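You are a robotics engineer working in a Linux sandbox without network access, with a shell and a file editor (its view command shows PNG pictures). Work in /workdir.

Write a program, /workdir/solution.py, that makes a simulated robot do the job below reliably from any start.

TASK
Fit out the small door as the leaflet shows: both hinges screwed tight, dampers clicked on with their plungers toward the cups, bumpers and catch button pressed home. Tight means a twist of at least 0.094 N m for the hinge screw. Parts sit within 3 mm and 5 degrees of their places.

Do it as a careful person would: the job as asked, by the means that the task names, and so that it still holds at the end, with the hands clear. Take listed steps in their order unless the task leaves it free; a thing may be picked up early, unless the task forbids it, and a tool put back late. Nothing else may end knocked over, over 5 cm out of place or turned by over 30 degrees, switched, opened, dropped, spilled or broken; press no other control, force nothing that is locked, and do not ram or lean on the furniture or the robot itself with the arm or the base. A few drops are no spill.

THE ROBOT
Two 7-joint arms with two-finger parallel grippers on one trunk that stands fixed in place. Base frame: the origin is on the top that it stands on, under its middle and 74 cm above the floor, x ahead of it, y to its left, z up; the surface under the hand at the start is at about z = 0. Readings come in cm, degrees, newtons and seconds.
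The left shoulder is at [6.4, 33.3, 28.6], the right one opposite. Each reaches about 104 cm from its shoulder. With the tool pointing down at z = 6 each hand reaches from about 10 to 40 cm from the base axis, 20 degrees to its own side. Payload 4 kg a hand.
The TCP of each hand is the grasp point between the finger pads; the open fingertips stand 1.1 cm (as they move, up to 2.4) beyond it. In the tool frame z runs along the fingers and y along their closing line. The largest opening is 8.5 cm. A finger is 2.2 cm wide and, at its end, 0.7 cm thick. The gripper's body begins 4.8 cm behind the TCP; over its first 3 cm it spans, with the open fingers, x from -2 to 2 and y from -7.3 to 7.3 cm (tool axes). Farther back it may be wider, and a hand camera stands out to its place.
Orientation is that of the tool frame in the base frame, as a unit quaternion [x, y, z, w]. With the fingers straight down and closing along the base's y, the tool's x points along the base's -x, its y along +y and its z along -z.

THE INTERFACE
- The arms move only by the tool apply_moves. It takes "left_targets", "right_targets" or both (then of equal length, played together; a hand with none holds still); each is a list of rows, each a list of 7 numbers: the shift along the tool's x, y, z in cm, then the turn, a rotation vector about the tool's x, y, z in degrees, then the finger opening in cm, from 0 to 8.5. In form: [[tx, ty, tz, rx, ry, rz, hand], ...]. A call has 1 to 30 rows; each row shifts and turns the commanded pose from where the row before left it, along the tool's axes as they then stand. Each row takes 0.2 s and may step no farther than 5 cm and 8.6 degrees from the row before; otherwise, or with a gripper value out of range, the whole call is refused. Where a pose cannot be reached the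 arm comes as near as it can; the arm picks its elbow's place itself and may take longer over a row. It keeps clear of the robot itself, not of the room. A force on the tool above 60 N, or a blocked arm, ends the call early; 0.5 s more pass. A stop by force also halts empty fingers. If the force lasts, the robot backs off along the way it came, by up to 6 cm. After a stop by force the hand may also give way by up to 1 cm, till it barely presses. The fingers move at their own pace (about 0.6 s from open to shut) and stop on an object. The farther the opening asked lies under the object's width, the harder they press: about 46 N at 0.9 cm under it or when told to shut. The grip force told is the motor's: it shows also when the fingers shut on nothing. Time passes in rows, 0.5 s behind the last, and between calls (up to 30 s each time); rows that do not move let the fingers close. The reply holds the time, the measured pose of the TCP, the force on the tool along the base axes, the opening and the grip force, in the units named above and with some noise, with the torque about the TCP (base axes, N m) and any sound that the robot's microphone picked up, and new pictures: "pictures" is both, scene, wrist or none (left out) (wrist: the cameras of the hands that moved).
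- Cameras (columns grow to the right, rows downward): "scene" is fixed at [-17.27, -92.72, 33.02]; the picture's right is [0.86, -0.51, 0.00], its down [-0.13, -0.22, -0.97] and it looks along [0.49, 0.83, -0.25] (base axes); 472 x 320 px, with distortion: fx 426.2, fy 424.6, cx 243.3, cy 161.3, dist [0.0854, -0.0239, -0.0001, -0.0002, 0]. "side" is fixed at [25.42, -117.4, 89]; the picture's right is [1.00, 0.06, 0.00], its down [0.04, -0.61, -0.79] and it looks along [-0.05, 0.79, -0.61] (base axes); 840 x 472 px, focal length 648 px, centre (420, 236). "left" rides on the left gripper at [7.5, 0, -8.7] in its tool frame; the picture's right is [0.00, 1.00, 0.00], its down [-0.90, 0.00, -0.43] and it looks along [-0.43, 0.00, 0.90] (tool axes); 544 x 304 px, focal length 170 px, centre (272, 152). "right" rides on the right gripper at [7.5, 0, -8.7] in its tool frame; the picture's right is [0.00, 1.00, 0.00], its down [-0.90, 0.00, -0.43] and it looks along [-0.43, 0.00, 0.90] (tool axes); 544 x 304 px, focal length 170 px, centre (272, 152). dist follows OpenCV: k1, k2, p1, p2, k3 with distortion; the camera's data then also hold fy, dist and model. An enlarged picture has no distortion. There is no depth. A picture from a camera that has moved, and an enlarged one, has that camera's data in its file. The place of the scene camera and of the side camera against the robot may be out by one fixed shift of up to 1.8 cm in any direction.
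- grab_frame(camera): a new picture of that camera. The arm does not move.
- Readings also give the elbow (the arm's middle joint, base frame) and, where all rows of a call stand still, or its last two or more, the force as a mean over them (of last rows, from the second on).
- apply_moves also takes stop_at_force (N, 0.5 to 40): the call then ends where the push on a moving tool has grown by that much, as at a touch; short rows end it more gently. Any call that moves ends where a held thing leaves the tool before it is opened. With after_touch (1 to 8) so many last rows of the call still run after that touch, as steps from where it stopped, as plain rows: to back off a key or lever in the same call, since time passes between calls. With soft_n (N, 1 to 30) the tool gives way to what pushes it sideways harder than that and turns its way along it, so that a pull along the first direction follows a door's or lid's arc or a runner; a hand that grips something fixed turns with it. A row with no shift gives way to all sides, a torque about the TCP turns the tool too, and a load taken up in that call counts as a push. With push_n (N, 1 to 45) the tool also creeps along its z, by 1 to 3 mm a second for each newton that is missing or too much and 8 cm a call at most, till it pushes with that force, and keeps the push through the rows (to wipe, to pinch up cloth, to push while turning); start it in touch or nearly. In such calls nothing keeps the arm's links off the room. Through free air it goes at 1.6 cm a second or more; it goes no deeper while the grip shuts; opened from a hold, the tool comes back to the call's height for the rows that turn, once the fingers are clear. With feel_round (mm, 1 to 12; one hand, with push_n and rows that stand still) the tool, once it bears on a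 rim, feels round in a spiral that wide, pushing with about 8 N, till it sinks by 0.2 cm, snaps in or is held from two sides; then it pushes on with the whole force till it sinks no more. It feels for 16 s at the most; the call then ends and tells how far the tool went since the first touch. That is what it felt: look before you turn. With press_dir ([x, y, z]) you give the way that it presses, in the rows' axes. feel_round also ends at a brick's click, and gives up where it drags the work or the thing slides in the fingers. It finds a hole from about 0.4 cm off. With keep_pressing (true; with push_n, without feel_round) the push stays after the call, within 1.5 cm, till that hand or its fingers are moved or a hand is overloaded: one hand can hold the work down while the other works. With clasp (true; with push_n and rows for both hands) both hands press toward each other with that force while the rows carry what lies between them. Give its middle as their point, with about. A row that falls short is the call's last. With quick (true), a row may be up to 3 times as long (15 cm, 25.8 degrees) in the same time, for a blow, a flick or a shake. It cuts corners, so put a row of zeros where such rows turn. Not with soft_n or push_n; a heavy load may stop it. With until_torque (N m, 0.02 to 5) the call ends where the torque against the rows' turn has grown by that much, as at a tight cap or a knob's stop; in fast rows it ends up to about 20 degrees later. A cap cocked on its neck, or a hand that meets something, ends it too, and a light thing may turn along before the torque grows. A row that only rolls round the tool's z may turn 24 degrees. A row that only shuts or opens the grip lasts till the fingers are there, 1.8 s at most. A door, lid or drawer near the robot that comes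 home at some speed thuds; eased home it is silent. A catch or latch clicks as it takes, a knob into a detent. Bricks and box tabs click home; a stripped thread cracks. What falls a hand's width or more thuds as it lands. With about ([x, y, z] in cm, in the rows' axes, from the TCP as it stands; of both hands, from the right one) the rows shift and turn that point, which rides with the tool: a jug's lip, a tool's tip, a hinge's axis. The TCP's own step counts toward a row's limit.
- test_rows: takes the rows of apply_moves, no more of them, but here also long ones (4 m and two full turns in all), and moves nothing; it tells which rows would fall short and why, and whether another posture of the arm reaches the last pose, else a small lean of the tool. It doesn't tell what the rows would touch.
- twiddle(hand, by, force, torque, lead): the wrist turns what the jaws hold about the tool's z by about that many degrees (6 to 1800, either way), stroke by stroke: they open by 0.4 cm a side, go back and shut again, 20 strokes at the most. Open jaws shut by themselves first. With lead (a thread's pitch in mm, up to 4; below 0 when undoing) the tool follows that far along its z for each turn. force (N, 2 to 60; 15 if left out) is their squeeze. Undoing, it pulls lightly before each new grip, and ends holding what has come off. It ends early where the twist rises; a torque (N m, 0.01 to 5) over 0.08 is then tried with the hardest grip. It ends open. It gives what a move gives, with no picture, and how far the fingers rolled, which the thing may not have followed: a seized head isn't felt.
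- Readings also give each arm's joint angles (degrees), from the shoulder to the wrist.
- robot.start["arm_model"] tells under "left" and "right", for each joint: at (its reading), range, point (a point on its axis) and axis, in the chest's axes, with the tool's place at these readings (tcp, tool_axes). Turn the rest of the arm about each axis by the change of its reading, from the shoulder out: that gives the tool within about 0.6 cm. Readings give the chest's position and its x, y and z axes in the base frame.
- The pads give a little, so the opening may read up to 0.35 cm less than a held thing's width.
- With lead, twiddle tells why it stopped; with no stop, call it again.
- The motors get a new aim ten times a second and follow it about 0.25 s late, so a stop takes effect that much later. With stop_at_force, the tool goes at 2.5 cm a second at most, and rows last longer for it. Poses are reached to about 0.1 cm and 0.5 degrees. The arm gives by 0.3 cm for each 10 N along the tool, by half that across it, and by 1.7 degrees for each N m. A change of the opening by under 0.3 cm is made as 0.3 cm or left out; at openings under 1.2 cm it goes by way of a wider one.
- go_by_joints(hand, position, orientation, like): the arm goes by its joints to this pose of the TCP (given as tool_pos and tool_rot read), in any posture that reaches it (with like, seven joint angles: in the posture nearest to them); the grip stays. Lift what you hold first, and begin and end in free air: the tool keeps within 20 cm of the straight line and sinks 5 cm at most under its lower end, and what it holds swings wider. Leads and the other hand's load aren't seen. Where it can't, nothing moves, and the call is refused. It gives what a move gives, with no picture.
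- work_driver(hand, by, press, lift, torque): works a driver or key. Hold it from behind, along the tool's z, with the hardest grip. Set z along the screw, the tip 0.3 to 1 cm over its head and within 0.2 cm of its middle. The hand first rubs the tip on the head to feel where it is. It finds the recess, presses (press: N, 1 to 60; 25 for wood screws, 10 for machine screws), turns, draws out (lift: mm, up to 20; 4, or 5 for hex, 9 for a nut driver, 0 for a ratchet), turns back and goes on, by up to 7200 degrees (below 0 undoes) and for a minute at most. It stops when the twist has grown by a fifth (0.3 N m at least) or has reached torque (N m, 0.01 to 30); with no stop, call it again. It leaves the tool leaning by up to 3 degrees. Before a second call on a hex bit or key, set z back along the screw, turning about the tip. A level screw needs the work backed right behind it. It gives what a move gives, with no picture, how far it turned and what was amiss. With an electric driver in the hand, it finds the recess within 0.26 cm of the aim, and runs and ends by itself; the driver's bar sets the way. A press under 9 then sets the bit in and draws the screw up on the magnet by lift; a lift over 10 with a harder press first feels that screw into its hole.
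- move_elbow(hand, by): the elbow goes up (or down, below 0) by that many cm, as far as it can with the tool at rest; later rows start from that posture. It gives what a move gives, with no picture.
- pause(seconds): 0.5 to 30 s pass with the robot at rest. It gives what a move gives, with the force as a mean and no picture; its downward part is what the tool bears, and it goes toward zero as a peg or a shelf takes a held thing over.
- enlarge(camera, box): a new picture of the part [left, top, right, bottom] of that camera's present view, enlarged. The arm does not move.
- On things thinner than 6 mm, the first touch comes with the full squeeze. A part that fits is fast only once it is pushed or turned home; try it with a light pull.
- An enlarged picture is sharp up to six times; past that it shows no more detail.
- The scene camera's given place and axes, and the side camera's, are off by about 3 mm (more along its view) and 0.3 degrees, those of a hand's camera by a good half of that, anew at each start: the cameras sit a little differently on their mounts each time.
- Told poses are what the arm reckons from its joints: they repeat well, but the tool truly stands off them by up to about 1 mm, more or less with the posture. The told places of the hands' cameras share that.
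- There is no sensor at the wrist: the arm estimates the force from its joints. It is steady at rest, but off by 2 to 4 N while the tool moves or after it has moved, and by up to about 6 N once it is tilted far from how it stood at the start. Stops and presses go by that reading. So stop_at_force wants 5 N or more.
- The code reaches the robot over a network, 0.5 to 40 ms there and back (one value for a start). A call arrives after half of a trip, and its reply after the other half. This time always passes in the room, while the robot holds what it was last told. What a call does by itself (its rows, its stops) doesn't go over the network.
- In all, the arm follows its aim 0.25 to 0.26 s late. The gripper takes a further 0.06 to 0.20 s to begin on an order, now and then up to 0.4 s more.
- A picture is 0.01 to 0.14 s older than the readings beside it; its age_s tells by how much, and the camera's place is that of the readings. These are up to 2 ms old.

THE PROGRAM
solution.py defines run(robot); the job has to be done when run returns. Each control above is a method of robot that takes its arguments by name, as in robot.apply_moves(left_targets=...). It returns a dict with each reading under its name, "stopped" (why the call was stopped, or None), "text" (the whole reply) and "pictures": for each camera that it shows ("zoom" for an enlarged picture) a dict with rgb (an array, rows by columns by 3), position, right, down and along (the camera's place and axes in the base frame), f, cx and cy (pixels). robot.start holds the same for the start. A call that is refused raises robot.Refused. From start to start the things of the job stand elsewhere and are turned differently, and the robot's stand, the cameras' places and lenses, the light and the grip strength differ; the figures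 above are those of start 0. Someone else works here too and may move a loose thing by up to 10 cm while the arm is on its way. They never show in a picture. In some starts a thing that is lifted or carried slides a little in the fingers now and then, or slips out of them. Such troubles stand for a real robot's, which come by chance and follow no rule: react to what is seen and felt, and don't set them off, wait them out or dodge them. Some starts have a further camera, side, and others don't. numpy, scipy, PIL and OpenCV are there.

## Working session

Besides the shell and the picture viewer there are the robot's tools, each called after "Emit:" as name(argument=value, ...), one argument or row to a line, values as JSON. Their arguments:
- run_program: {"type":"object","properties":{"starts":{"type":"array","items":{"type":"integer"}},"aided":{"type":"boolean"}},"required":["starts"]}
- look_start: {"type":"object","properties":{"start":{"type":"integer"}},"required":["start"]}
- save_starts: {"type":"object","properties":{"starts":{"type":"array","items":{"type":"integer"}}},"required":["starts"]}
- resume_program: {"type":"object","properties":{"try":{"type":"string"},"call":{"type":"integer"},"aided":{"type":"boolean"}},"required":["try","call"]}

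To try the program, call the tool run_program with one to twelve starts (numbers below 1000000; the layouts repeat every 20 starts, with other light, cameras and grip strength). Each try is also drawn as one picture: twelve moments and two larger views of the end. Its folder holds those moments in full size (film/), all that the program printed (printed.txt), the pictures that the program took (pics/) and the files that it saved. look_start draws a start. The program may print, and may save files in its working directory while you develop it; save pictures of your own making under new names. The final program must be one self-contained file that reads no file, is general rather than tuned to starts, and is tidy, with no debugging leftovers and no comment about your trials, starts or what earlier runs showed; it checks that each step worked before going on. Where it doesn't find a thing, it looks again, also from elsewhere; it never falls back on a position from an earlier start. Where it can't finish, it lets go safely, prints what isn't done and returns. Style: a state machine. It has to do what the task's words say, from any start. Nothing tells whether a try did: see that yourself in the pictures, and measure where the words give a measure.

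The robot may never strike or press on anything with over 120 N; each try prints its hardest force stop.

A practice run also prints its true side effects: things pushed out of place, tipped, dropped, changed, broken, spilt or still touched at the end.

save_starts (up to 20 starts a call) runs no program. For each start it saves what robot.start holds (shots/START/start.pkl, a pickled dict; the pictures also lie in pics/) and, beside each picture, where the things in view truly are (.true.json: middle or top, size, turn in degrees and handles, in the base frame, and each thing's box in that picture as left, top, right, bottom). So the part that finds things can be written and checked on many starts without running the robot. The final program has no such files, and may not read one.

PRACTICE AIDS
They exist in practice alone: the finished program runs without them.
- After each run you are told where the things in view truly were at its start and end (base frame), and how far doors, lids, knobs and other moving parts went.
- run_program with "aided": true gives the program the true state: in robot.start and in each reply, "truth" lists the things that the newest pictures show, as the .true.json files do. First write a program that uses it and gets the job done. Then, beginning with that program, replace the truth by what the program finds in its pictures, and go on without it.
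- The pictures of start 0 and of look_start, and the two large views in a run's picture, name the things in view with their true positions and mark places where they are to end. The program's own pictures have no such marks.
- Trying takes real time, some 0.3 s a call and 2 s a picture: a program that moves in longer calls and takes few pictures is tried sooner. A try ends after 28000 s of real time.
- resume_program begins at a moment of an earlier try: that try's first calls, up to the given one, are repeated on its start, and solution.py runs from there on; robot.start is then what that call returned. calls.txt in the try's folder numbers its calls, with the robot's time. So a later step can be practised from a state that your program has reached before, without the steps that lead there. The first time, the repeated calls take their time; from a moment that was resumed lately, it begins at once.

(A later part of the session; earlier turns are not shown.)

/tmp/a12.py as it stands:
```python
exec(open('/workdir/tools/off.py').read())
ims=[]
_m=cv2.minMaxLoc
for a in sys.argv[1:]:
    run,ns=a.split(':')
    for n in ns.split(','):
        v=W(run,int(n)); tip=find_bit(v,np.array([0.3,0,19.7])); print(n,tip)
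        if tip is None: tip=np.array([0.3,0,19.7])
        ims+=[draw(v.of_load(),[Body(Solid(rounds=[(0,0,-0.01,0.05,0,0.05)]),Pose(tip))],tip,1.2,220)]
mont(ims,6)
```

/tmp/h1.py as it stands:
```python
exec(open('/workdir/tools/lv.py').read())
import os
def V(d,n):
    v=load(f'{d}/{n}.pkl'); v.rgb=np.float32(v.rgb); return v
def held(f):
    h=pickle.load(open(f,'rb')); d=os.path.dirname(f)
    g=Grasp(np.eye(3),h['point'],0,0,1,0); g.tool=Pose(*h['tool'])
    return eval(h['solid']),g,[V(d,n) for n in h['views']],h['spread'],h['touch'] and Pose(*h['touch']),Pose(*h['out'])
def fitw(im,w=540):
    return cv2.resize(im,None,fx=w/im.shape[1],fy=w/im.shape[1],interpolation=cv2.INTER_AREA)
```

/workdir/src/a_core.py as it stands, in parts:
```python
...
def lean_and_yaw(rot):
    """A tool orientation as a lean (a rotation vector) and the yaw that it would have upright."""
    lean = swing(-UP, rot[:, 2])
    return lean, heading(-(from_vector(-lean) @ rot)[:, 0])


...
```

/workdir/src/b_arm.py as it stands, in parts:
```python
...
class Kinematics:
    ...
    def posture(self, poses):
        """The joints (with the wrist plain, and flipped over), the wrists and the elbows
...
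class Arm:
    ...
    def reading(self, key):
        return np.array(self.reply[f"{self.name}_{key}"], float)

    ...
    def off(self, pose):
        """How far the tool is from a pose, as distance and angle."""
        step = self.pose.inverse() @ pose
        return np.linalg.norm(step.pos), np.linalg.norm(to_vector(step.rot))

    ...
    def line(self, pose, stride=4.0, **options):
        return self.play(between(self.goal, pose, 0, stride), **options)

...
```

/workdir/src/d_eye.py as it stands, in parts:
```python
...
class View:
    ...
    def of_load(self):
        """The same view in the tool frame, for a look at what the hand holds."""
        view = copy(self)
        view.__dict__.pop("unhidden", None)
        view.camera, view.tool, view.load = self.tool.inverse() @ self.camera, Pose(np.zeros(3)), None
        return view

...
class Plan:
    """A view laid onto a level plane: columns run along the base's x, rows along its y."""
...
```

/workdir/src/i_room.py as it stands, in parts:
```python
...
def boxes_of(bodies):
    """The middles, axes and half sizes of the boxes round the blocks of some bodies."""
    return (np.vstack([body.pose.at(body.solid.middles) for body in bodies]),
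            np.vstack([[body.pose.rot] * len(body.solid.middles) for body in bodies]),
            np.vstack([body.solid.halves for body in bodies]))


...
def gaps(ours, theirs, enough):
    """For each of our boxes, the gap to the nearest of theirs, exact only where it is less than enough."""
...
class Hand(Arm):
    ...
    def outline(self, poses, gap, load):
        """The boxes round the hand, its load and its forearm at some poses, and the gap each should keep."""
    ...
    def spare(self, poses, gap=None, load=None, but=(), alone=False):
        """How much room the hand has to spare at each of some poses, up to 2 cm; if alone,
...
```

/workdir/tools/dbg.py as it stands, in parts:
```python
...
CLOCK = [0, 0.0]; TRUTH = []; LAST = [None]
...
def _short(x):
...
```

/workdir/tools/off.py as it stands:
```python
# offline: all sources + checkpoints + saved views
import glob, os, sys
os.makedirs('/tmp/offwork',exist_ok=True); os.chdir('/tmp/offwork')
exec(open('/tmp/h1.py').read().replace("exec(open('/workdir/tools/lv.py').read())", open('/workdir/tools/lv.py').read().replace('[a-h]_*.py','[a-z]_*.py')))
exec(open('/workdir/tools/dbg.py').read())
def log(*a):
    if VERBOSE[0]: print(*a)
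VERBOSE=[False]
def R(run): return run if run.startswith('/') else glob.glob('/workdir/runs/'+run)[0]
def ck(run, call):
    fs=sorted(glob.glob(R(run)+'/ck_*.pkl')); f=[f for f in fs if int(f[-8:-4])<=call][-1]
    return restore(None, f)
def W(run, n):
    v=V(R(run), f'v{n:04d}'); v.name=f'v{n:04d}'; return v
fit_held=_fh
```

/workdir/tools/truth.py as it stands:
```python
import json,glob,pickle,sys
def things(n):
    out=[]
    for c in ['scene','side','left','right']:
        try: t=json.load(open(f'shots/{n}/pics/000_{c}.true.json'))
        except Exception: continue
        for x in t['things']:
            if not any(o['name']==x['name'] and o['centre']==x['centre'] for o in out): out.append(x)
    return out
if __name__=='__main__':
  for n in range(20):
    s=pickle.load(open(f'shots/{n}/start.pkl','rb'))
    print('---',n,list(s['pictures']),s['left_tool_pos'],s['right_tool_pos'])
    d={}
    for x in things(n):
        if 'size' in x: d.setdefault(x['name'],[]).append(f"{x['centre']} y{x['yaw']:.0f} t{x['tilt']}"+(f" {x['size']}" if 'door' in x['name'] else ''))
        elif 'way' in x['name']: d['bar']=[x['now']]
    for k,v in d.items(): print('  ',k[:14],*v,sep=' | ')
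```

```bash
cd /workdir && cat > /tmp/b2.py <<'E'
exec(open('/workdir/tools/off.py').read())
j=ck('030_start13',468)
print(CLOCK)
for k,b in j.things.items(): print(k,_short(b.pose))
j2=ck('030_start13',466)
for jj in (j2,j):
  for h in jj.hands: print(h.name,h.goal.pos, lean_and_yaw(h.goal.rot), h.joints, h.reading('elbow'), h.kin.posture([h.goal])[2], h.force, h.held)
h=j.right
print(h.spare([h.goal]))
boxes,m=h.outline([h.goal],h.gap,None)
for name,b in list(j.things.items())+[('other',None)]:
    th=boxes_of([b]) if b else j.left.outline([j.left.goal],j.left.gap,j.left.load)[0]
    g=gaps(boxes,th,8.0); print(name,g.min(),g.argmin(),len(g))
E
python3 /tmp/b2.py; W=250 tools/lg 030_start13 440 470; sed -n 465,470p runs/030_start13/calls.txt | cut -c1-300; cat runs/030_start13/printed.txt | head -30; python3 -c "
import sys; sys.path.insert(0,'tools')
exec(open('tools/truth.py').read())
for t in things(13): print(t)
" | cut -c1-250
```

```text
[468, 537.6]
door [32.59  5.57  1.9 ]y-93.1t0.0
leaflet [47.5  7.5  0. ]y0.0t35.5
driver [ 36.8 -22.4  22.6]y171.1t0.0
hand driver [ 36.2 -30.   19.6]y171.1t0.0
block [ 36.6  -26.04   7.  ]y171.1t0.0
hinge board [27.68 31.63  2.2 ]y0.9t0.0
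screw board [ 21.29 -22.51   2.2 ]y-0.1t0.0
fitted hinge 1 [24.96 14.44  2.15]y174.9t0.0
fitted hinge 2 [24.12 -2.48  2.15]y176.7t0.0
fitted screw 1 [25.06 16.84  3.35]y177.6t0.0
fitted screw 2 [24.74 12.05  3.35]y174.9t0.0
left [32.62 -0.34  6.39] (array([ 0., -0.,  0.]), 38.5254470164087) [ 31.3  39.6 -29.4 108.1  29.2  39.9  63.4] [29.09 19.69 61.2 ] [[21.2  13.96 62.91]] [ 0.1 -0.6 -0.2] <__main__.Part object at 0x7fddc235c270>
right [ 26.   -56.01  32.96] (array([ 0.19,  0.17, -0.  ]), 135.0776485911179) [-31.8  -0.7  17.4 103.    0.2  77.8   4.2] [  5.39 -33.3   70.7 ] [[  5.94 -32.93  70.67]] [-0.2 -0.7 -1.8] None
left [32.43 -5.42 10.42] (array([-63.8 ,  11.79,   0.  ]), 112.81398326489347) [ 17.5  51.2  -1.7 127.9 -97.7  63.4 145.9] [37.41 23.72 55.  ] [[36.99 22.32 55.  ]] [ 1.9  3.2 -1.7] <__main__.Part object at 0x7fddc315f100>
right [ 36.02 -13.21  18.78] (array([14.09, 28.1 , -0.  ]), -179.76201164221908) [  7.2  31.6 -12.5  97.3 -16.   74.9 -11.6] [ 27.8  -30.78  64.5 ] [[ 26.74 -27.15  64.74]] [1.5 1.1 2.1] None
[-0.78]
door 8.0 0 18
leaflet 8.0 0 18
driver -0.42776934255122256 8 18
hand driver 7.984784274155395 8 18
block 8.0 0 18
hinge board 8.0 0 18
screw board 8.0 0 18
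fitted hinge 1 8.0 0 18
fitted hinge 2 8.0 0 18
fitted screw 1 8.0 0 18
fitted screw 2 8.0 0 18
other 5.27593429849275 8 18
[443 503s] = identify ((v0439 v0443) [31.22 -1.37 1.9 ] .) -> screw80@[31.22 -1.49 2.4 ]y39.9t80.0
[443 503s] STATE PICK screw 3
[443 503s] > pick (left screw80@[31.22 -1.49 2.4 ]y39.9t80.0 Pw0.5c-0.1) lean [-0. -0. 0.] yaw 40 spare [2.]
[448 512s] = refit (screw80@[31.22 -1.49 2.4 ]y39.9t80.0 v0448 .) -> 0.71
[457 520s] feel left [32.62 -0.34 4.32] -> 0.01 | (7,4,-7;0) (9,7,5;2) (9,7,17;5) (9,6,31;8) (8,7,-2;3)
[459 522s] grip left 0.4 [ 1.9 -0.2 -0.3]
[460 523s] lifted gap 0.4
[460 523s] STATE PASS_OVER screw 3
[468 538s] stopped apply_moves stopped in row 15 (right hand): the force on the tool passed its limit at 60 N (the readings are from after the stop); the commanded pose is now the measured one
[468 538s] HELD right [ 26. -56.01 32.96] -> [ 35.21 -13.78 13.96] at [ 36.02 -13.21 18.78] [4.92 4.02] stopped in row 15 (right hand): the force on the tool passed its limit at 60 N (the readings are from after the stop); the commanded pose is now t
[468 538s] TROUBLE the right arm was held up on its way
[468 538s] STATE PASS_OVER screw 3
[470 541s] HELD right [ 36.02 -13.21 18.78] -> [ 26. -56. 33.] at [ 25.65 -56.37 32.38] [0.8 1.18] None [-31.4 0.2 19.2 103.3 -0.3 77.6 5.5] [ 0.9 -1.9 -0.3]
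[470 541s] TROUBLE the right arm was held up on its way
[470 541s] STATE SET_DOWN screw 3
465 532.2 s test_rows
466 533.9 s apply_moves
467 534.0 s test_rows
468 537.6 s apply_moves
469 537.9 s test_rows
470 541.4 s apply_moves
pass over: the right arm was held up on its way
pass over: the right arm was held up on its way
pass over: the right arm was held up on its way
drive: screw 1 is not tight
drive: screw 4 is not tight
Not done: screw 4, damper 1, damper 2, bumper 1, bumper 2, catch button 1
--- 0 ['scene', 'right', 'left', 'side'] [45.27, -8.16, 27.28] [43.32, -45.3, 25.64]
   | small door | [30.7, -7.3, 1.0] y90 t0 [30.0, 22.6, 1.9]
   | soft-close hin | [37.8, 22.1, 2.4] y-90 t3 | [37.8, 13.7, 2.4] y-90 t3
   | clip-on damper | [27.8, 22.1, 3.7] y-90 t0 | [27.8, 13.7, 3.7] y-90 t0
   | hinge screw | [23.5, -31.5, 2.3] y-90 t0 | [21.0, -51.3, 0.3] y180 t80 | [16.1, -40.6, 0.3] y175 t80 | [17.2, -44.6, 0.3] y119 t80
   | push-in bumper | [28.1, -47.3, 0.6] y173 t90 | [26.9, -28.1, 0.6] y-40 t90
   | catch button | [28.8, -42.5, 2.3] y-90 t0
   | electric cross | [42.9, -37.7, 15.9] y-104 t1
   | cross screwdri | [41.0, -46.0, 10.1] y-104 t1
   | bar | 0.5
--- 1 ['scene', 'right', 'left', 'side'] [53.83, 7.63, 28.75] [41.14, -35.5, 30.35]
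   | small door | [31.0, -2.8, 1.0] y-89 t0 [30.0, 22.6, 1.9]
   | soft-close hin | [42.4, 30.7, 2.2] y-48 t12 | [34.7, 18.8, 2.4] y-92 t3
   | clip-on damper | [25.0, 27.6, 3.7] y-92 t0 | [24.7, 19.3, 3.7] y-92 t0
   | hinge screw | [21.3, -43.7, 0.3] y118 t80 | [16.5, -33.9, 0.3] y114 t80 | [17.6, -43.7, 0.3] y29 t80 | [18.5, -29.5, 0.3] y-127 t80
   | push-in bumper | [29.1, -23.0, 0.6] y47 t90 | [32.9, -24.3, 0.6] y95 t90
   | catch button | [36.6, -31.4, 0.6] y100 t52
   | electric cross | [41.5, -32.5, 15.9] y-72 t1
   | cross screwdri | [44.3, -40.6, 10.1] y-72 t1
   | bar | 0.5
   | door leaflet | [61.3, -2.5, 13.3] y-89 t0 [42.0, 19.3, 26.5]
--- 2 ['scene', 'right', 'left', 'side'] [54.24, 3.52, 34.2] [44.29, -31.57, 27.25]
   | small door | [28.5, -0.7, 1.0] y-96 t0 [30.0, 22.6, 1.9]
   | soft-close hin | [42.2, 35.5, 2.4] y-88 t3 | [42.5, 27.1, 2.4] y-88 t3
   | clip-on damper | [32.2, 35.3, 3.7] y-88 t0 | [32.4, 26.9, 3.7] y-88 t0
   | hinge screw | [17.7, -26.7, 0.3] y71 t80 | [22.8, -42.9, 0.3] y-99 t80 | [19.2, -30.0, 0.3] y28 t80 | [24.1, -38.5, 0.3] y-159 t80
   | push-in bumper | [32.6, -29.0, 0.6] y-84 t90 | [28.8, -27.5, 2.3] y-90 t0
   | catch button | [28.8, -32.5, 2.3] y-90 t0
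   | electric cross | [42.6, -26.0, 15.9] y-85 t1
   | cross screwdri | [43.4, -34.5, 10.1] y-85 t1
   | bar | 0.5
--- 3 ['scene', 'right', 'left', 'side'] [44.49, 11.7, 27.35] [41.89, -19.08, 31.98]
   | small door | [27.3, -0.6, 1.0] y-92 t0 [30.0, 22.6, 1.9]
   | soft-close hin | [36.4, 31.8, 2.4] y-106 t3 | [34.2, 23.7, 2.4] y-106 t3
   | clip-on damper | [26.8, 34.5, 3.7] y-106 t0 | [24.5, 26.4, 3.7] y-106 t0
   | hinge screw | [15.6, -22.5, 0.3] y-125 t80 | [17.7, -26.0, 0.3] y-85 t80 | [17.3, -34.0, 0.3] y83 t80 | [20.5, -37.1, 0.3] y65 t80
   | push-in bumper | [32.9, -23.5, 0.6] y-103 t90 | [28.8, -27.5, 2.3] y-90 t0
   | catch button | [28.8, -32.5, 2.3] y-90 t0
   | electric cross | [42.9, -26.6, 15.9] y-80 t1
   | bar | 0.5
   | cross screwdri | [44.4, -35.0, 10.1] y-80 t1
--- 4 ['scene', 'right', 'left', 'side'] [44.67, 10.92, 30.8] [48.41, -24.7, 31.46]
   | small door | [25.7, 5.6, 1.0] y-174 t0 [30.0, 22.6, 1.9]
   | soft-close hin | [30.5, 36.8, 2.4] y-86 t3 | [31.1, 28.4, 2.4] y-86 t3
   | clip-on damper | [20.5, 36.1, 3.7] y-86 t0 | [21.1, 27.7, 3.7] y-86 t0
   | hinge screw | [12.3, -18.8, 0.3] y90 t80 | [20.3, -36.5, 0.3] y-55 t80 | [13.9, -34.0, 0.3] y52 t80 | [18.6, -33.4, 0.3] y-67 t80
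   | push-in bumper | [27.8, -21.0, 0.6] y10 t90 | [14.0, -15.1, 0.6] y2 t90
   | catch button | [29.6, -29.8, 0.8] y11 t180
   | electric cross | [34.8, -19.8, 15.9] y-93 t1
   | cross screwdri | [34.5, -28.3, 10.1] y-93 t1
   | bar | 0.5
   | door leaflet | [56.0, 5.6, 13.3] y-86 t0 [42.0, 19.3, 26.5]
--- 5 ['scene', 'right', 'left', 'side'] [44.91, 9.64, 28.05] [45.99, -28.99, 34.61]
   | small door | [36.2, -1.8, 1.0] y-90 t0 [30.0, 22.6, 1.9]
   | soft-close hin | [42.9, 33.4, 2.2] y-115 t3 | [33.7, 25.9, 2.4] y-107 t3
   | clip-on damper | [26.6, 36.9, 3.7] y-107 t0 | [24.1, 28.9, 3.7] y-107 t0
   | hinge screw | [17.4, -33.5, 0.3] y75 t80 | [21.1, -37.8, 0.3] y-71 t80 | [22.5, -41.8, 0.3] y-24 t80 | [18.7, -25.0, 0.3] y69 t80
   | push-in bumper | [32.4, -26.3, 0.6] y171 t90 | [20.0, -18.7, 0.6] y-127 t90
   | catch button | [27.7, -39.2, 0.8] y-148 t180
   | electric cross | [44.6, -24.4, 15.9] y-104 t1
   | cross screwdri | [42.6, -32.7, 10.1] y-104 t1
   | bar | 0.5
   | door leaflet | [62.6, -0.8, 13.3] y-90 t0 [42.0, 19.3, 26.5]
--- 6 ['scene', 'right', 'left', 'side'] [45.67, 5.33, 25.99] [45.68, -29.51, 25.09]
   | small door | [25.7, -1.2, 1.0] y-12 t0 [30.0, 22.6, 1.9]
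   | soft-close hin | [34.8, 33.2, 2.4] y-79 t3 | [36.4, 24.9, 2.4] y-79 t3
   | clip-on damper | [25.0, 31.2, 3.7] y-79 t0 | [26.6, 23.0, 3.7] y-79 t0
   | hinge screw | [18.3, -22.5, 0.3] y-96 t80 | [25.5, -39.0, 0.3] y-95 t80 | [18.1, -23.9, 0.3] y82 t80 | [18.0, -41.5, 0.3] y-92 t80
   | push-in bumper | [28.8, -22.5, 2.3] y-90 t0 | [32.1, -31.7, 0.6] y101 t90
   | catch button | [28.8, -15.7, 0.8] y-167 t180
   | electric cross | [43.0, -27.4, 15.9] y-104 t1
   | bar | 0.5
   | cross screwdri | [41.1, -35.7, 10.1] y-104 t1
--- 7 ['scene', 'right', 'left', 'side'] [53.79, 7.79, 30.02] [37.6, -26.52, 32.63]
   | small door | [37.6, 1.4, 1.0] y-93 t0 [30.0, 22.6, 1.9]
   | soft-close hin | [37.8, 34.3, 2.4] y-89 t3 | [37.9, 25.9, 2.4] y-89 t3
   | clip-on damper | [27.8, 34.1, 3.7] y-89 t0 | [27.9, 25.7, 3.7] y-89 t0
   | hinge screw | [21.6, -38.7, 0.3] y109 t80 | [16.8, -30.2, 0.3] y-29 t80 | [25.7, -38.2, 0.3] y-84 t80 | [16.3, -23.7, 0.3] y-154 t80
   | push-in bumper | [28.0, -37.1, 0.6] y-15 t90 | [24.4, -17.6, 0.6] y-136 t90
   | catch button | [28.8, -32.5, 2.3] y-90 t0
   | electric cross | [42.1, -22.8, 15.9] y-101 t1
   | cross screwdri | [40.6, -31.2, 10.1] y-101 t1
   | bar | 0.5
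   | door leaflet | [62.2, -1.1, 13.3] y-91 t0 [42.0, 19.3, 26.5]
--- 8 ['scene', 'right', 'left', 'side'] [42.84, 16.84, 29.63] [45.85, -29.24, 27.51]
   | small door | [29.0, 1.4, 1.0] y12 t0 [30.0, 22.6, 1.9]
   | soft-close hin | [38.0, 32.3, 2.4] y-82 t3 | [39.2, 24.0, 2.4] y-82 t3
   | clip-on damper | [28.1, 30.9, 3.7] y-82 t0 | [29.3, 22.6, 3.7] y-82 t0
   | hinge screw | [20.1, -39.4, 0.3] y-153 t80 | [19.5, -26.3, 0.3] y86 t80 | [17.2, -26.2, 0.3] y-58 t80 | [17.4, -40.3, 0.3] y-172 t80
   | push-in bumper | [27.7, -18.0, 0.6] y167 t90 | [28.5, -37.0, 0.6] y-28 t90
   | catch button | [28.8, -32.5, 2.3] y-90 t0
   | electric cross | [42.5, -20.1, 15.9] y-90 t1
   | cross screwdri | [42.6, -28.7, 10.1] y-90 t1
   | bar | 0.5
--- 9 ['scene', 'right', 'left', 'side'] [45.19, 8.31, 28.58] [46.47, -28.24, 24.66]
   | small door | [36.2, 1.0, 1.0] y-82 t0 [30.0, 22.6, 1.9]
   | soft-close hin | [40.2, 35.3, 2.4] y-77 t3 | [42.0, 27.1, 2.4] y-77 t3
   | clip-on damper | [30.4, 33.1, 3.7] y-77 t0 | [32.2, 24.9, 3.7] y-77 t0
   | hinge screw | [17.8, -29.7, 0.3] y83 t80 | [24.5, -40.6, 0.3] y-130 t80 | [17.6, -33.6, 0.3] y-86 t80 | [19.4, -42.2, 0.3] y-19 t80
   | push-in bumper | [19.8, -20.7, 0.6] y-88 t90 | [28.8, -27.5, 2.3] y-90 t0
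   | catch button | [32.2, -24.1, 0.6] y167 t52
   | electric cross | [40.7, -23.7, 15.9] y-77 t1
   | cross screwdri | [42.7, -32.0, 10.1] y-77 t1
   | bar | 0.5
--- 10 ['scene', 'right', 'left', 'side'] [43.1, 15.96, 32.69] [47.19, -27.04, 33.47]
   | small door | [29.2, 1.4, 1.0] y178 t0 [30.0, 22.6, 1.9]
   | soft-close hin | [31.0, 39.1, 2.4] y-105 t3 | [34.7, 27.1, 2.2] y-114 t3
   | clip-on damper | [21.3, 41.7, 3.7] y-105 t0 | [19.1, 33.6, 3.7] y-105 t0
   | hinge screw | [11.8, -23.4, 0.3] y-123 t80 | [17.0, -34.6, 0.3] y-73 t80 | [14.9, -37.2, 0.4] y14 t79
   | push-in bumper | [27.4, -25.2, 0.6] y26 t90 | [23.8, -22.5, 2.3] y-90 t0
   | catch button | [21.9, -34.9, 0.8] y82 t180
   | electric cross | [38.0, -21.6, 15.9] y-105 t1
   | cross screwdri | [35.8, -29.8, 10.1] y-105 t1
   | bar | 0.5
   | door leaflet | [57.4, 5.0, 13.3] y-90 t0 [42.0, 19.3, 26.5]
--- 11 ['scene', 'right', 'left', 'side'] [44.04, 13.2, 34.54] [42.73, -33.55, 24.62]
   | small door | [29.8, 0.5, 1.0] y-83 t0 [30.0, 22.6, 1.9]
   | soft-close hin | [31.7, 33.7, 2.4] y-85 t3 | [32.4, 25.3, 2.4] y-85 t3
   | clip-on damper | [21.7, 32.8, 3.7] y-85 t0 | [22.5, 24.4, 3.7] y-85 t0
   | hinge screw | [17.8, -40.7, 0.3] y-153 t80 | [11.4, -40.7, 0.3] y-147 t80
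   | push-in bumper | [27.4, -18.4, 0.6] y30 t90 | [20.5, -37.2, 0.6] y157 t90
   | catch button | [29.8, -23.4, 0.8] y-174 t180
   | cross screwdri | [34.7, -31.9, 10.1] y-88 t1
   | electric cross | [34.2, -23.4, 15.9] y-88 t1
   | bar | 0.5
   | tool block | [34.5, -27.5, 3.5] y-88 t0
   | door leaflet | [55.1, -1.9, 13.3] y-90 t0 [42.0, 19.3, 26.5]
--- 12 ['scene', 'right', 'left', 'side'] [45.71, 4.86, 24.24] [34.89, -29.95, 34.99]
   | small door | [30.3, -3.0, 1.0] y173 t0 [30.0, 22.6, 1.9]
   | soft-close hin | [35.7, 35.5, 2.2] y19 t11 | [37.9, 23.4, 2.4] y-85 t3
   | clip-on damper | [27.1, 30.9, 3.7] y-85 t0 | [27.9, 22.5, 3.7] y-85 t0
   | hinge screw | [21.5, -39.9, 0.3] y-172 t80 | [18.5, -35.5, 0.3] y105 t80 | [23.5, -29.5, 2.3] y-90 t0 | [17.6, -30.0, 0.4] y79 t79
   | push-in bumper | [28.8, -22.5, 2.3] y-90 t0 | [36.6, -36.2, 0.5] y-20 t67
   | catch button | [28.8, -32.5, 2.3] y-90 t0
   | electric cross | [43.8, -26.3, 15.9] y-104 t1
   | door leaflet | [60.9, 0.5, 13.3] y-92 t0 [42.0, 19.3, 26.5]
   | cross screwdri | [41.9, -34.6, 10.1] y-104 t1
   | bar | 0.5
--- 13 ['scene', 'right', 'left', 'side'] [47.97, 25.57, 26.93] [42.97, -16.52, 28.97]
   | small door | [32.6, 5.6, 1.0] y-93 t0 [30.0, 22.6, 1.9]
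   | soft-close hin | [31.2, 36.0, 2.4] y-89 t3 | [31.3, 27.6, 2.4] y-89 t3
   | clip-on damper | [21.1, 35.9, 3.7] y-89 t0 | [21.3, 27.5, 3.7] y-89 t0
   | hinge screw | [18.5, -20.5, 2.3] y-90 t0 | [18.6, -36.1, 0.3] y-110 t80 | [13.1, -27.9, 0.3] y-48 t80
   | push-in bumper | [23.8, -17.5, 2.3] y-90 t0 | [23.8, -22.5, 2.3] y-90 t0
   | catch button | [15.8, -13.1, 0.6] y-45 t52
   | electric cross | [37.0, -22.0, 15.9] y-99 t1
   | bar | 0.5
   | cross screwdri | [35.8, -30.4, 10.1] y-99 t1
   | door leaflet | [56.6, 7.6, 13.3] y-90 t0 [42.0, 19.3, 26.5]
--- 14 ['scene', 'right', 'left', 'side'] [54.16, 4.1, 30.27] [36.96, -27.34, 34.11]
   | small door | [31.1, -2.2, 1.0] y1 t0 [30.0, 22.6, 1.9]
   | soft-close hin | [35.8, 26.5, 2.4] y-86 t3 | [36.4, 18.1, 2.4] y-86 t3
   | clip-on damper | [25.8, 25.8, 3.7] y-86 t0 | [26.3, 17.4, 3.7] y-86 t0
   | hinge screw | [24.0, -45.7, 0.3] y-4 t80 | [17.8, -28.1, 0.3] y-87 t80 | [19.6, -35.0, 0.3] y-65 t80
   | push-in bumper | [29.0, -23.0, 0.6] y-168 t90
   | catch button | [32.5, -40.7, 0.6] y-169 t52
   | electric cross | [40.2, -26.7, 15.9] y-97 t1
   | cross screwdri | [39.3, -35.2, 10.1] y-97 t1
   | bar | 0.5
   | door leaflet | [60.9, -1.5, 13.3] y-86 t0 [42.0, 19.3, 26.5]
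   | tool block | [39.8, -30.8, 3.5] y-97 t0
--- 15 ['scene', 'right', 'left', 'side'] [48.61, 24.34, 34.16] [43.25, -15.74, 29.68]
   | small door | [20.2, 5.8, 1.0] y92 t0 [30.0, 22.6, 1.9]
   | soft-close hin | [31.2, 37.5, 2.4] y-93 t3 | [30.8, 29.1, 2.4] y-93 t3
   | clip-on damper | [21.2, 38.1, 3.7] y-93 t0 | [20.8, 29.7, 3.7] y-93 t0
   | hinge screw | [11.1, -24.0, 0.3] y176 t80 | [13.4, -27.0, 0.3] y-60 t80 | [11.3, -19.9, 0.3] y148 t80
   | push-in bumper | [18.9, -12.9, 0.6] y166 t90 | [23.8, -23.2, 2.3] y-92 t0
   | catch button | [29.9, -23.6, 0.8] y166 t180
   | electric cross | [35.2, -18.0, 15.9] y-97 t1
   | bar | 0.5
   | cross screwdri | [34.2, -26.5, 10.1] y-97 t1
   | tool block | [34.8, -22.1, 3.5] y-97 t0
--- 16 ['scene', 'right', 'left', 'side'] [43.67, 14.33, 33.57] [46.05, -28.8, 25.51]
   | small door | [33.3, 1.1, 1.0] y-90 t0 [30.0, 22.6, 1.9]
   | soft-close hin | [40.8, 33.4, 2.4] y-80 t3 | [42.3, 25.2, 2.4] y-80 t3
   | clip-on damper | [30.9, 31.6, 3.7] y-80 t0 | [32.4, 23.3, 3.7] y-80 t0
   | hinge screw | [20.5, -37.2, 0.3] y51 t80 | [18.6, -23.2, 0.3] y91 t80 | [19.2, -41.0, 0.3] y-54 t80 | [16.3, -39.0, 0.3] y-163 t80
   | push-in bumper | [28.8, -22.5, 2.3] y-90 t0 | [28.8, -27.5, 2.3] y-90 t0
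   | catch button | [17.0, -20.6, 0.8] y-64 t180
   | electric cross | [44.8, -23.5, 15.9] y-106 t1
   | cross screwdri | [42.5, -31.7, 10.1] y-106 t1
   | bar | 0.5
--- 17 ['scene', 'right', 'left', 'side'] [37.6, 2.12, 26.86] [49.69, -43.33, 26.5]
   | small door | [31.3, -9.5, 1.0] y-93 t0 [30.0, 22.6, 1.9]
   | soft-close hin | [36.6, 25.3, 2.4] y-101 t3 | [35.0, 17.0, 2.4] y-101 t3
   | clip-on damper | [26.7, 27.1, 3.7] y-101 t0 | [25.2, 18.9, 3.7] y-101 t0
   | hinge screw | [16.7, -34.5, 0.3] y-96 t80 | [23.3, -37.3, 2.3] y-91 t0 | [23.2, -41.3, 2.3] y-91 t0 | [23.7, -51.5, 0.3] y-149 t80
   | push-in bumper | [27.2, -29.9, 0.6] y97 t90 | [28.5, -39.3, 2.3] y-91 t0
   | catch button | [28.5, -44.3, 2.3] y-91 t0
   | electric cross | [42.7, -35.7, 15.9] y-86 t1
   | cross screwdri | [43.4, -44.2, 10.1] y-86 t1
   | bar | 0.5
--- 18 ['scene', 'right', 'left', 'side'] [54.34, 0.07, 28.94] [47.57, -51.76, 29.81]
   | small door | [32.0, -10.8, 1.0] y-153 t0 [30.0, 22.6, 1.9]
   | soft-close hin | [35.4, 24.8, 2.2] y21 t11 | [35.2, 12.4, 2.4] y-93 t3
   | clip-on damper | [25.6, 21.3, 3.7] y-93 t0 | [25.2, 13.0, 3.7] y-93 t0
   | hinge screw | [16.0, -46.0, 0.3] y-162 t80 | [16.6, -37.8, 0.3] y-122 t80 | [18.6, -34.0, 0.3] y-147 t80 | [19.9, -48.3, 0.3] y-57 t80
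   | push-in bumper | [28.8, -32.5, 2.3] y-90 t0 | [32.6, -38.3, 0.6] y13 t90
   | catch button | [30.7, -49.3, 0.8] y-22 t180
   | cross screwdri | [41.2, -43.9, 10.1] y-81 t1
   | door leaflet | [61.7, -1.6, 13.3] y-89 t0 [42.0, 19.3, 26.5]
   | electric cross | [39.8, -35.5, 15.9] y-81 t1
   | bar | 0.5
--- 19 ['scene', 'right', 'left', 'side'] [53.68, -8.27, 31.72] [41.18, -63.94, 25.89]
   | small door | [30.1, -12.9, 1.0] y-167 t0 [30.0, 22.6, 1.9]
   | soft-close hin | [37.4, 24.8, 2.2] y-11 t11 | [36.5, 12.6, 2.4] y-90 t3
   | clip-on damper | [26.5, 20.9, 3.7] y-90 t0 | [26.5, 12.5, 3.7] y-90 t0
   | hinge screw | [16.4, -45.9, 0.3] y-123 t80 | [15.7, -35.5, 0.3] y145 t80 | [22.9, -49.7, 0.3] y-73 t80
   | push-in bumper | [28.8, -32.5, 2.3] y-90 t0 | [30.2, -47.1, 0.6] y167 t90
   | catch button | [35.0, -40.6, 0.8] y64 t180
   | cross screwdri | [40.1, -43.5, 10.1] y-85 t1
   | door leaflet | [60.8, -4.3, 13.3] y-89 t0 [42.0, 19.3, 26.5]
   | electric cross | [39.3, -35.0, 15.9] y-85 t1
   | bar | 0.5
   | tool block | [39.8, -39.1, 3.5] y-85 t0
{'name': 'small door', 'centre': [32.6, 5.6, 1.0], 'size': [30.0, 22.6, 1.9], 'yaw': -93.0, 'tilt': 0, 'foot_top_z': [0.0, 1.9], 'box': [237, 148, 341, 205]}
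{'name': 'soft-close hinge', 'centre': [31.2, 36.0, 2.4], 'size': [6.3, 8.9, 3.0], 'yaw': -89.0, 'tilt': 3, 'foot_top_z': [0.6, 4.1], 'box': [243, 128, 271, 136]}
{'name': 'soft-close hinge', 'centre': [31.3, 27.6, 2.4], 'size': [6.3, 8.9, 3.0], 'yaw': -89.0, 'tilt': 3, 'foot_top_z': [0.6, 4.1], 'box': [248, 135, 278, 144]}
{'name': 'clip-on damper', 'centre': [21.1, 35.9, 3.7], 'size': [2.2, 4.4, 2.0], 'yaw': -89.0, 'tilt': 0, 'foot_top_z': [2.7, 4.7], 'box': [221, 127, 235, 135]}
{'name': 'clip-on damper', 'centre': [21.3, 27.5, 3.7], 'size': [2.2, 4.4, 2.0], 'yaw': -89.0, 'tilt': 0, 'foot_top_z': [2.7, 4.7], 'box': [224, 135, 239, 144]}
{'name': 'hinge screw', 'centre': [18.5, -20.5, 2.3], 'size': [0.9, 0.9, 1.8], 'yaw': -90.0, 'tilt': 0, 'foot_top_z': [1.4, 3.2], 'box': [250, 219, 255, 225]}
{'name': 'hinge screw', 'centre': [18.6, -36.1, 0.3], 'size': [0.9, 0.9, 1.8], 'yaw': -110.0, 'tilt': 80, 'foot_top_z': [-0.4, 1.1], 'box': [267, 282, 278, 290]}
{'name': 'hinge screw', 'centre': [13.1, -27.9, 0.3], 'size': [0.9, 0.9, 1.8], 'yaw': -48.0, 'tilt': 80, 'foot_top_z': [-0.4, 1.1], 'box': [225, 256, 236, 261]}
{'name': 'push-in bumper', 'centre': [23.8, -17.5, 2.3], 'size': [1.2, 1.2, 1.6], 'yaw': -90.0, 'tilt': 0, 'foot_top_z': [1.5, 3.1], 'box': [272, 209, 278, 215]}
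{'name': 'push-in bumper', 'centre': [23.8, -22.5, 2.3], 'size': [1.2, 1.2, 1.6], 'yaw': -90.0, 'tilt': 0, 'foot_top_z': [1.5, 3.1], 'box': [278, 222, 284, 228]}
{'name': 'catch button', 'centre': [15.8, -13.1, 0.6], 'size': [1.8, 1.8, 1.5], 'yaw': -45.0, 'tilt': 52, 'foot_top_z': [-0.8, 2.1]}
{'name': 'electric cross screwdriver', 'centre': [37.0, -22.0, 15.9], 'size': [4.2, 4.2, 13.4], 'yaw': -99.0, 'tilt': 1, 'foot_top_z': [9.2, 22.6], 'box': [336, 119, 370, 190]}
{'name': 'way bar (green end pushed in: it drives in; red: o', 'centre': [36.6, -21.9, 10.8], 'moves': 'slides', 'axis': [-0.99, 0.16, -0.01], 'now': 0.5, 'shut_open': [-0.5, 0.5], 'box': [332, 178, 342, 184]}
{'name': 'cross screwdriver', 'centre': [35.8, -30.4, 10.1], 'size': [3.2, 2.8, 19.0], 'yaw': -99.0, 'tilt': 1, 'foot_top_z': [0.6, 19.6], 'box': [355, 153, 380, 223]}
{'name': 'electric cross screwdriver shaft', 'centre': [37.1, -21.9, 5.5], 'moves': 'turns', 'axis': [-0.01, -0.01, 1.0], 'pivot': [37.2, -21.9, 0.6], 'now': 0.0, 'shut_open': [0.0, 360.0], 'box': [345, 190, 350, 200]}
{'name': 'door leaflet', 'centre': [56.6, 7.6, 13.3], 'size': [42.0, 19.3, 26.5], 'yaw': -90.0, 'tilt': 0, 'foot_top_z': [0.0, 26.5], 'box': [307, 59, 456, 205]}
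```

```bash
cd /workdir && W=200 tools/lg 030_start13 805 920 | grep -v "feel\|heard"; python3 /tmp/a12.py 030_start13:832,850,868,886,904
```

```text
[807 881s] = fit_standing (. [23.87 -4.95 3.35]y178.6t0.0 v0807) -> ([23.92 -4.93 3.35]y178.6t0.0 0.29)
[807 881s] STATE TAKE_DRIVER screw 1
[807 881s] > pick (right screwdriver@[ 36.8 -22.4 22.6]y171.1t0.0 Fw4.2c0.0) lean [ 0. -0. 0.] yaw 171 spare [0.75]
[815 895s] = refit (screwdriver@[ 36.8 -22.4 22.6]y171.1t0.0 v0815 .) -> 0.68
[824 906s] grip right 4.28 [ 1.1 -0.4 -1.8]
[825 910s] lifted gap 4.28
[825 910s] STATE DRIVE screw 1
[832 915s] = fit_seated_hinge (v0832 [24.77 14.37 2.15]y174.9t0.0) -> ([24.94 14.71 2.15]y175.3t0.0 0.36)
[832 915s] = find_bit (v0832 [ 0.08 0.03 19.8 ]) -> [-0.82 0.01 19.8 ]
[832 915s] = fit_standing (. [25.13 17.1 3.35]y0.0t0.0 v0832) -> ([25.07 17.09 3.35]y0.1t0.0 0.25)
[840 991s] stopped work_driver the bit has found no recess
[840 991s] driver [24.85 17.77 22.1 ] F [ 0.7 -2.5 -4.9] gap 4.2 ['stops so far: 2, the hardest at 66 N', 'turned: 0.0', 'stopped: the bit has found no recess']
[843 995s] TROUBLE screw 1 is not tight
[843 995s] STATE DRIVE screw 1
[850 997s] = fit_seated_hinge (v0850 [24.94 14.71 2.15]y175.3t0.0) -> ([24.91 14.7 2.15]y176.6t0.0 0.37)
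[850 997s] = find_bit (v0850 [-0.82 0.01 19.78]) -> [-0.86 -0.09 19.78]
[850 997s] = fit_standing (. [25.06 17.09 2.38]y0.0t0.0 v0850) -> ([24.91 17. 2.38]y-0.1t0.0 0.26)
[858 1028s] stopped work_driver the twist has grown
[861 1032s] STATE DRIVE screw 2
[868 1035s] = fit_seated_hinge (v0868 [24.91 14.7 2.15]y176.6t0.0) -> ([24.89 14.7 2.15]y176.0t0.0 0.29)
[868 1035s] = find_bit (v0868 [-0.86 -0.09 19.78]) -> [-0.5 -0.15 19.78]
[868 1035s] = fit_standing (. [24.72 12.31 3.35]y0.0t0.0 v0868) -> ([24.81 12.29 3.35]y-0.0t0.0 0.22)
[876 1063s] stopped work_driver the twist has grown
[879 1067s] STATE DRIVE screw 3
[886 1070s] = fit_seated_hinge (v0886 [24.05 -2.21 2.15]y178.6t0.0) -> ([24.03 -2.26 2.15]y177.2t0.0 0.32)
[886 1070s] = find_bit (v0886 [-0.5 -0.15 19.79]) -> [-0.5 -0.07 19.79]
[886 1070s] = fit_standing (. [24.15 0.14 3.35]y0.0t0.0 v0886) -> ([24.17 0.13 3.35]y0.0t0.0 0.21)
[894 1100s] stopped work_driver the twist has grown
[897 1103s] STATE DRIVE screw 4
[904 1106s] = fit_seated_hinge (v0904 [24.03 -2.26 2.15]y177.2t0.0) -> ([24.03 -2.26 2.15]y177.2t0.0 0.38)
[904 1106s] = find_bit (v0904 [-0.5 -0.07 19.79]) -> [-1.2 -0.13 19.79]
[904 1106s] = fit_standing (. [23.91 -4.66 3.35]y0.0t0.0 v0904) -> ([23.92 -4.68 3.35]y0.0t0.0 0.20)
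[913 1182s] stopped work_driver the bit has left its recess
[913 1182s] driver [23.25 -4.62 21.94] F [ 0.5 -1.3 -4.3] gap 4.2 ['stops so far: 2, the hardest at 66 N', 'turned: 0.0', 'stopped: the bit has left its recess']
[916 1185s] TROUBLE screw 4 is not tight
832 [-1.58 -0.24 19.7 ]
850 [-0.82 -0.1  19.7 ]
868 [-0.48 -0.08 19.7 ]
886 [-0.46 -0.08 19.7 ]
904 [-0.52  0.02 19.7 ]
```

View /workdir/view/a.png

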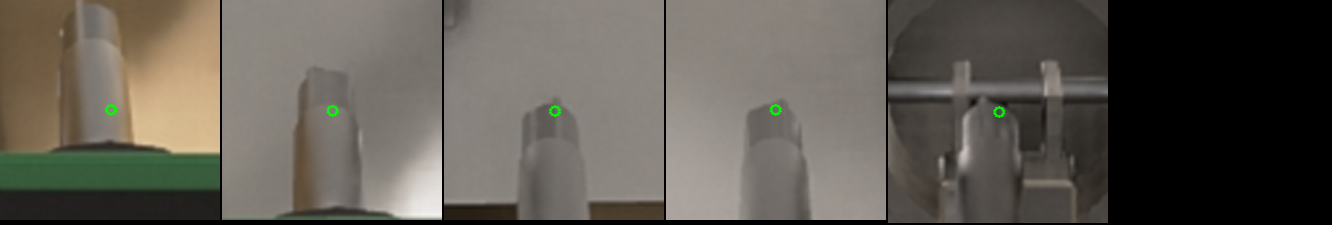

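```bash
cd /workdir && cat > /tmp/b3.py <<'E'
exec(open('/workdir/tools/off.py').read())
ims=[]
for a in sys.argv[1:]:
    run,ns=a.split(':')
    for n in ns.split(','):
        v=W(run,int(n)); print(n,v.f,v.rgb.shape)
        p=Plan(v.of_load(),19.75,(-0.7,0,0),(3.0,2.2),0.0125)
        im=np.ascontiguousarray(np.clip(p.rgb,0,255).astype(np.uint8).transpose(1,0,2)[::-1])
        for x in np.arange(-3,2.1,1.0):
            r=im.shape[0]-1-int((x-p.corner[0])/p.step); cv2.line(im,(0,r),(12,r),(255,0,0),1); cv2.putText(im,f'{x:.0f}',(14,r+4),0,0.4,(255,0,0))
        ims.append(im)
cv2.imwrite('/workdir/view/a.png',np.hstack(ims)[...,::-1])
E
python3 /tmp/b3.py 030_start13:832,850,868,886,904; grep -l find_bit runs/*/log.txt; cat /tmp/h1.py | head -40
```

```text
832 1019.8 (608, 544, 3)
850 1019.8 (608, 544, 3)
868 1019.8 (608, 544, 3)
886 1019.8 (608, 544, 3)
904 1019.8 (608, 544, 3)
runs/030_start13/log.txt
exec(open('/workdir/tools/lv.py').read())
import os
def V(d,n):
    v=load(f'{d}/{n}.pkl'); v.rgb=np.float32(v.rgb); return v
def held(f):
    h=pickle.load(open(f,'rb')); d=os.path.dirname(f)
    g=Grasp(np.eye(3),h['point'],0,0,1,0); g.tool=Pose(*h['tool'])
    return eval(h['solid']),g,[V(d,n) for n in h['views']],h['spread'],h['touch'] and Pose(*h['touch']),Pose(*h['out'])
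def fitw(im,w=540):
    return cv2.resize(im,None,fx=w/im.shape[1],fy=w/im.shape[1],interpolation=cv2.INTER_AREA)
```

View /workdir/view/a.png

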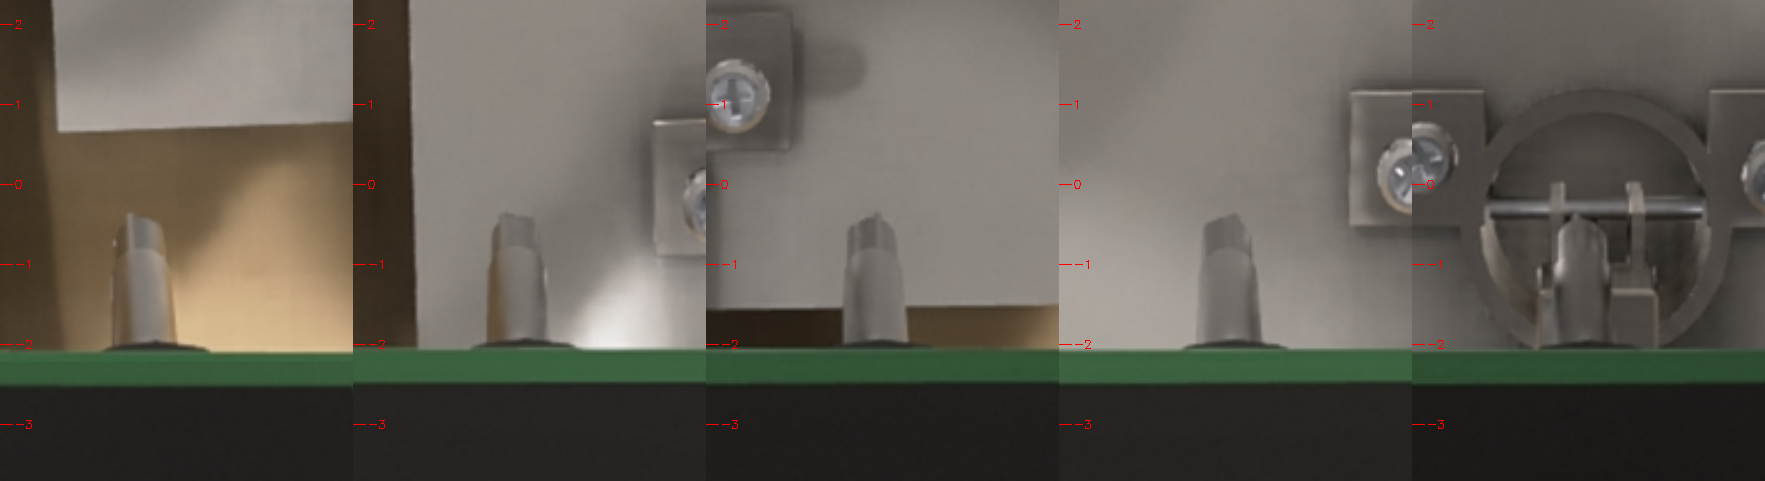

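```bash
cd /workdir && ls -lt /tmp/*.py | head -30; grep -l "Driver\|driver" runs/*/log.txt | head -20; grep -n "find_bit" /tmp/*.py | head
```

```text
-rw-r--r-- 1 agent agent  602 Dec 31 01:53 /tmp/b3.py
-rw-r--r-- 1 agent agent  603 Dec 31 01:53 /tmp/b2.py
-rw-r--r-- 1 agent agent  447 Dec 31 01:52 /tmp/b1.py
-rw-r--r-- 1 agent agent  386 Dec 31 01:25 /tmp/a12.py
-rw-r--r-- 1 agent agent 1007 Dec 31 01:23 /tmp/a11.py
-rw-r--r-- 1 agent agent  635 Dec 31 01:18 /tmp/rs.py
-rw-r--r-- 1 agent agent  448 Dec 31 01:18 /tmp/a10.py
-rw-r--r-- 1 agent agent  421 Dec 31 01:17 /tmp/a9.py
-rw-r--r-- 1 agent agent 1574 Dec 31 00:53 /tmp/a8.py
-rw-r--r-- 1 agent agent  688 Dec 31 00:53 /tmp/a7.py
-rw-r--r-- 1 agent agent  540 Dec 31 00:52 /tmp/hv.py
-rw-r--r-- 1 agent agent 1754 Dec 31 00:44 /tmp/a6.py
-rw-r--r-- 1 agent agent  495 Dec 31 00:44 /tmp/a5.py
-rw-r--r-- 1 agent agent  871 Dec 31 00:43 /tmp/a4.py
-rw-r--r-- 1 agent agent  396 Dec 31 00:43 /tmp/a3.py
-rw-r--r-- 1 agent agent  377 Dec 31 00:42 /tmp/a2.py
-rw-r--r-- 1 agent agent  195 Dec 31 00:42 /tmp/a1.py
-rw-r--r-- 1 agent agent  494 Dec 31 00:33 /tmp/h1.py
-rw-r--r-- 1 agent agent 2733 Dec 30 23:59 /tmp/t8.py
-rw-r--r-- 1 agent agent 1077 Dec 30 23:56 /tmp/t9.py
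-rw-r--r-- 1 agent agent  729 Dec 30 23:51 /tmp/t4.py
-rw-r--r-- 1 agent agent  489 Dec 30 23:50 /tmp/t7.py
-rw-r--r-- 1 agent agent  485 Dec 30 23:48 /tmp/t6.py
-rw-r--r-- 1 agent agent  478 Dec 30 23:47 /tmp/t5.py
-rw-r--r-- 1 agent agent  578 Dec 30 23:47 /tmp/t2.py
-rw-r--r-- 1 agent agent 1998 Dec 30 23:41 /tmp/t1.py
-rw-r--r-- 1 agent agent  171 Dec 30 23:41 /tmp/t3.py
-rw-r--r-- 1 agent agent  662 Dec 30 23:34 /tmp/a.py
runs/022_start40/log.txt
runs/022_start41/log.txt
runs/022_start44/log.txt
runs/022_start49/log.txt
runs/022_start52/log.txt
runs/022_start53/log.txt
runs/022_start54/log.txt
runs/022_start55/log.txt
runs/022_start57/log.txt
runs/022_start59/log.txt
runs/028_start17/log.txt
runs/028_start3/log.txt
runs/030_start13/log.txt
/tmp/a12.py:7:        v=W(run,int(n)); tip=find_bit(v,np.array([0.3,0,19.7])); print(n,tip)
```

```bash
cd /workdir && grep -n -i "driver" runs/028_start17/log.txt runs/028_start3/log.txt | cut -c1-200 | head -12; ls runs/028_start17/v*.png | tail -4;  ls runs/028_start3/v*.png | tail -4
```

```text
runs/028_start17/log.txt:137:[653 767s] STATE TAKE_DRIVER screw 1 cpu 36
runs/028_start17/log.txt:138:[653 767s]  > pick (right screwdriver@[ 41.8 -36.8  22.6]y-176.4t0.0 Fw4.2c0.0) lean [ 0. -0.  0.] yaw -176 spare [0.75]
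runs/028_start17/log.txt:139:[661 781s]  = refit (screwdriver@[ 41.8 -36.8  22.6]y-176.4t0.0 v0661 .) -> 0.34
runs/028_start17/log.txt:140:[661 781s] TROUBLE the screwdriver is not where it was
runs/028_start3/log.txt:181:[926 1082s] STATE TAKE_DRIVER screw 1 cpu 41
runs/028_start3/log.txt:182:[926 1082s]  > pick (right screwdriver@[ 42.4 -26.8  22.6]y-170.1t0.0 Fw4.2c0.0) lean [ 0. -0.  0.] yaw -170 spare [0.75]
runs/028_start3/log.txt:183:[934 1096s]  = refit (screwdriver@[ 42.4 -26.8  22.6]y-170.1t0.0 v0934 .) -> 0.72
runs/028_start3/log.txt:190:[960 1200s]    stopped work_driver it turns freely and follows no thread
runs/028_start3/log.txt:195:[979 1283s]    stopped work_driver the bit has found no recess
runs/028_start3/log.txt:200:[998 1366s]    stopped work_driver the bit has found no recess
runs/028_start17/v0628.png
runs/028_start17/v0640.png
runs/028_start17/v0653.png
runs/028_start17/v0661.png
runs/028_start3/v0970.png
runs/028_start3/v0974.png
runs/028_start3/v0989.png
runs/028_start3/v0993.png
```

```bash
cd /workdir && ls runs/028_start3/v09*.png; cat > /tmp/b4.py <<'E'
exec(open('/workdir/tools/off.py').read())
ims=[]
for a in sys.argv[1:]:
    run,ns=a.split(':')
    for n in ns.split(','):
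        v=W(run,int(n)); ims.append(cv2.resize(np.clip(v.rgb,0,255).astype(np.uint8),None,fx=380/v.rgb.shape[0],fy=380/v.rgb.shape[0]))
cv2.imwrite('/workdir/view/a.png',np.hstack(ims)[...,::-1])
E
python3 /tmp/b4.py 028_start3:934,970 030_start13:815,832
```

```text
runs/028_start3/v0926.png
runs/028_start3/v0934.png
runs/028_start3/v0951.png
runs/028_start3/v0955.png
runs/028_start3/v0970.png
runs/028_start3/v0974.png
runs/028_start3/v0989.png
runs/028_start3/v0993.png
```

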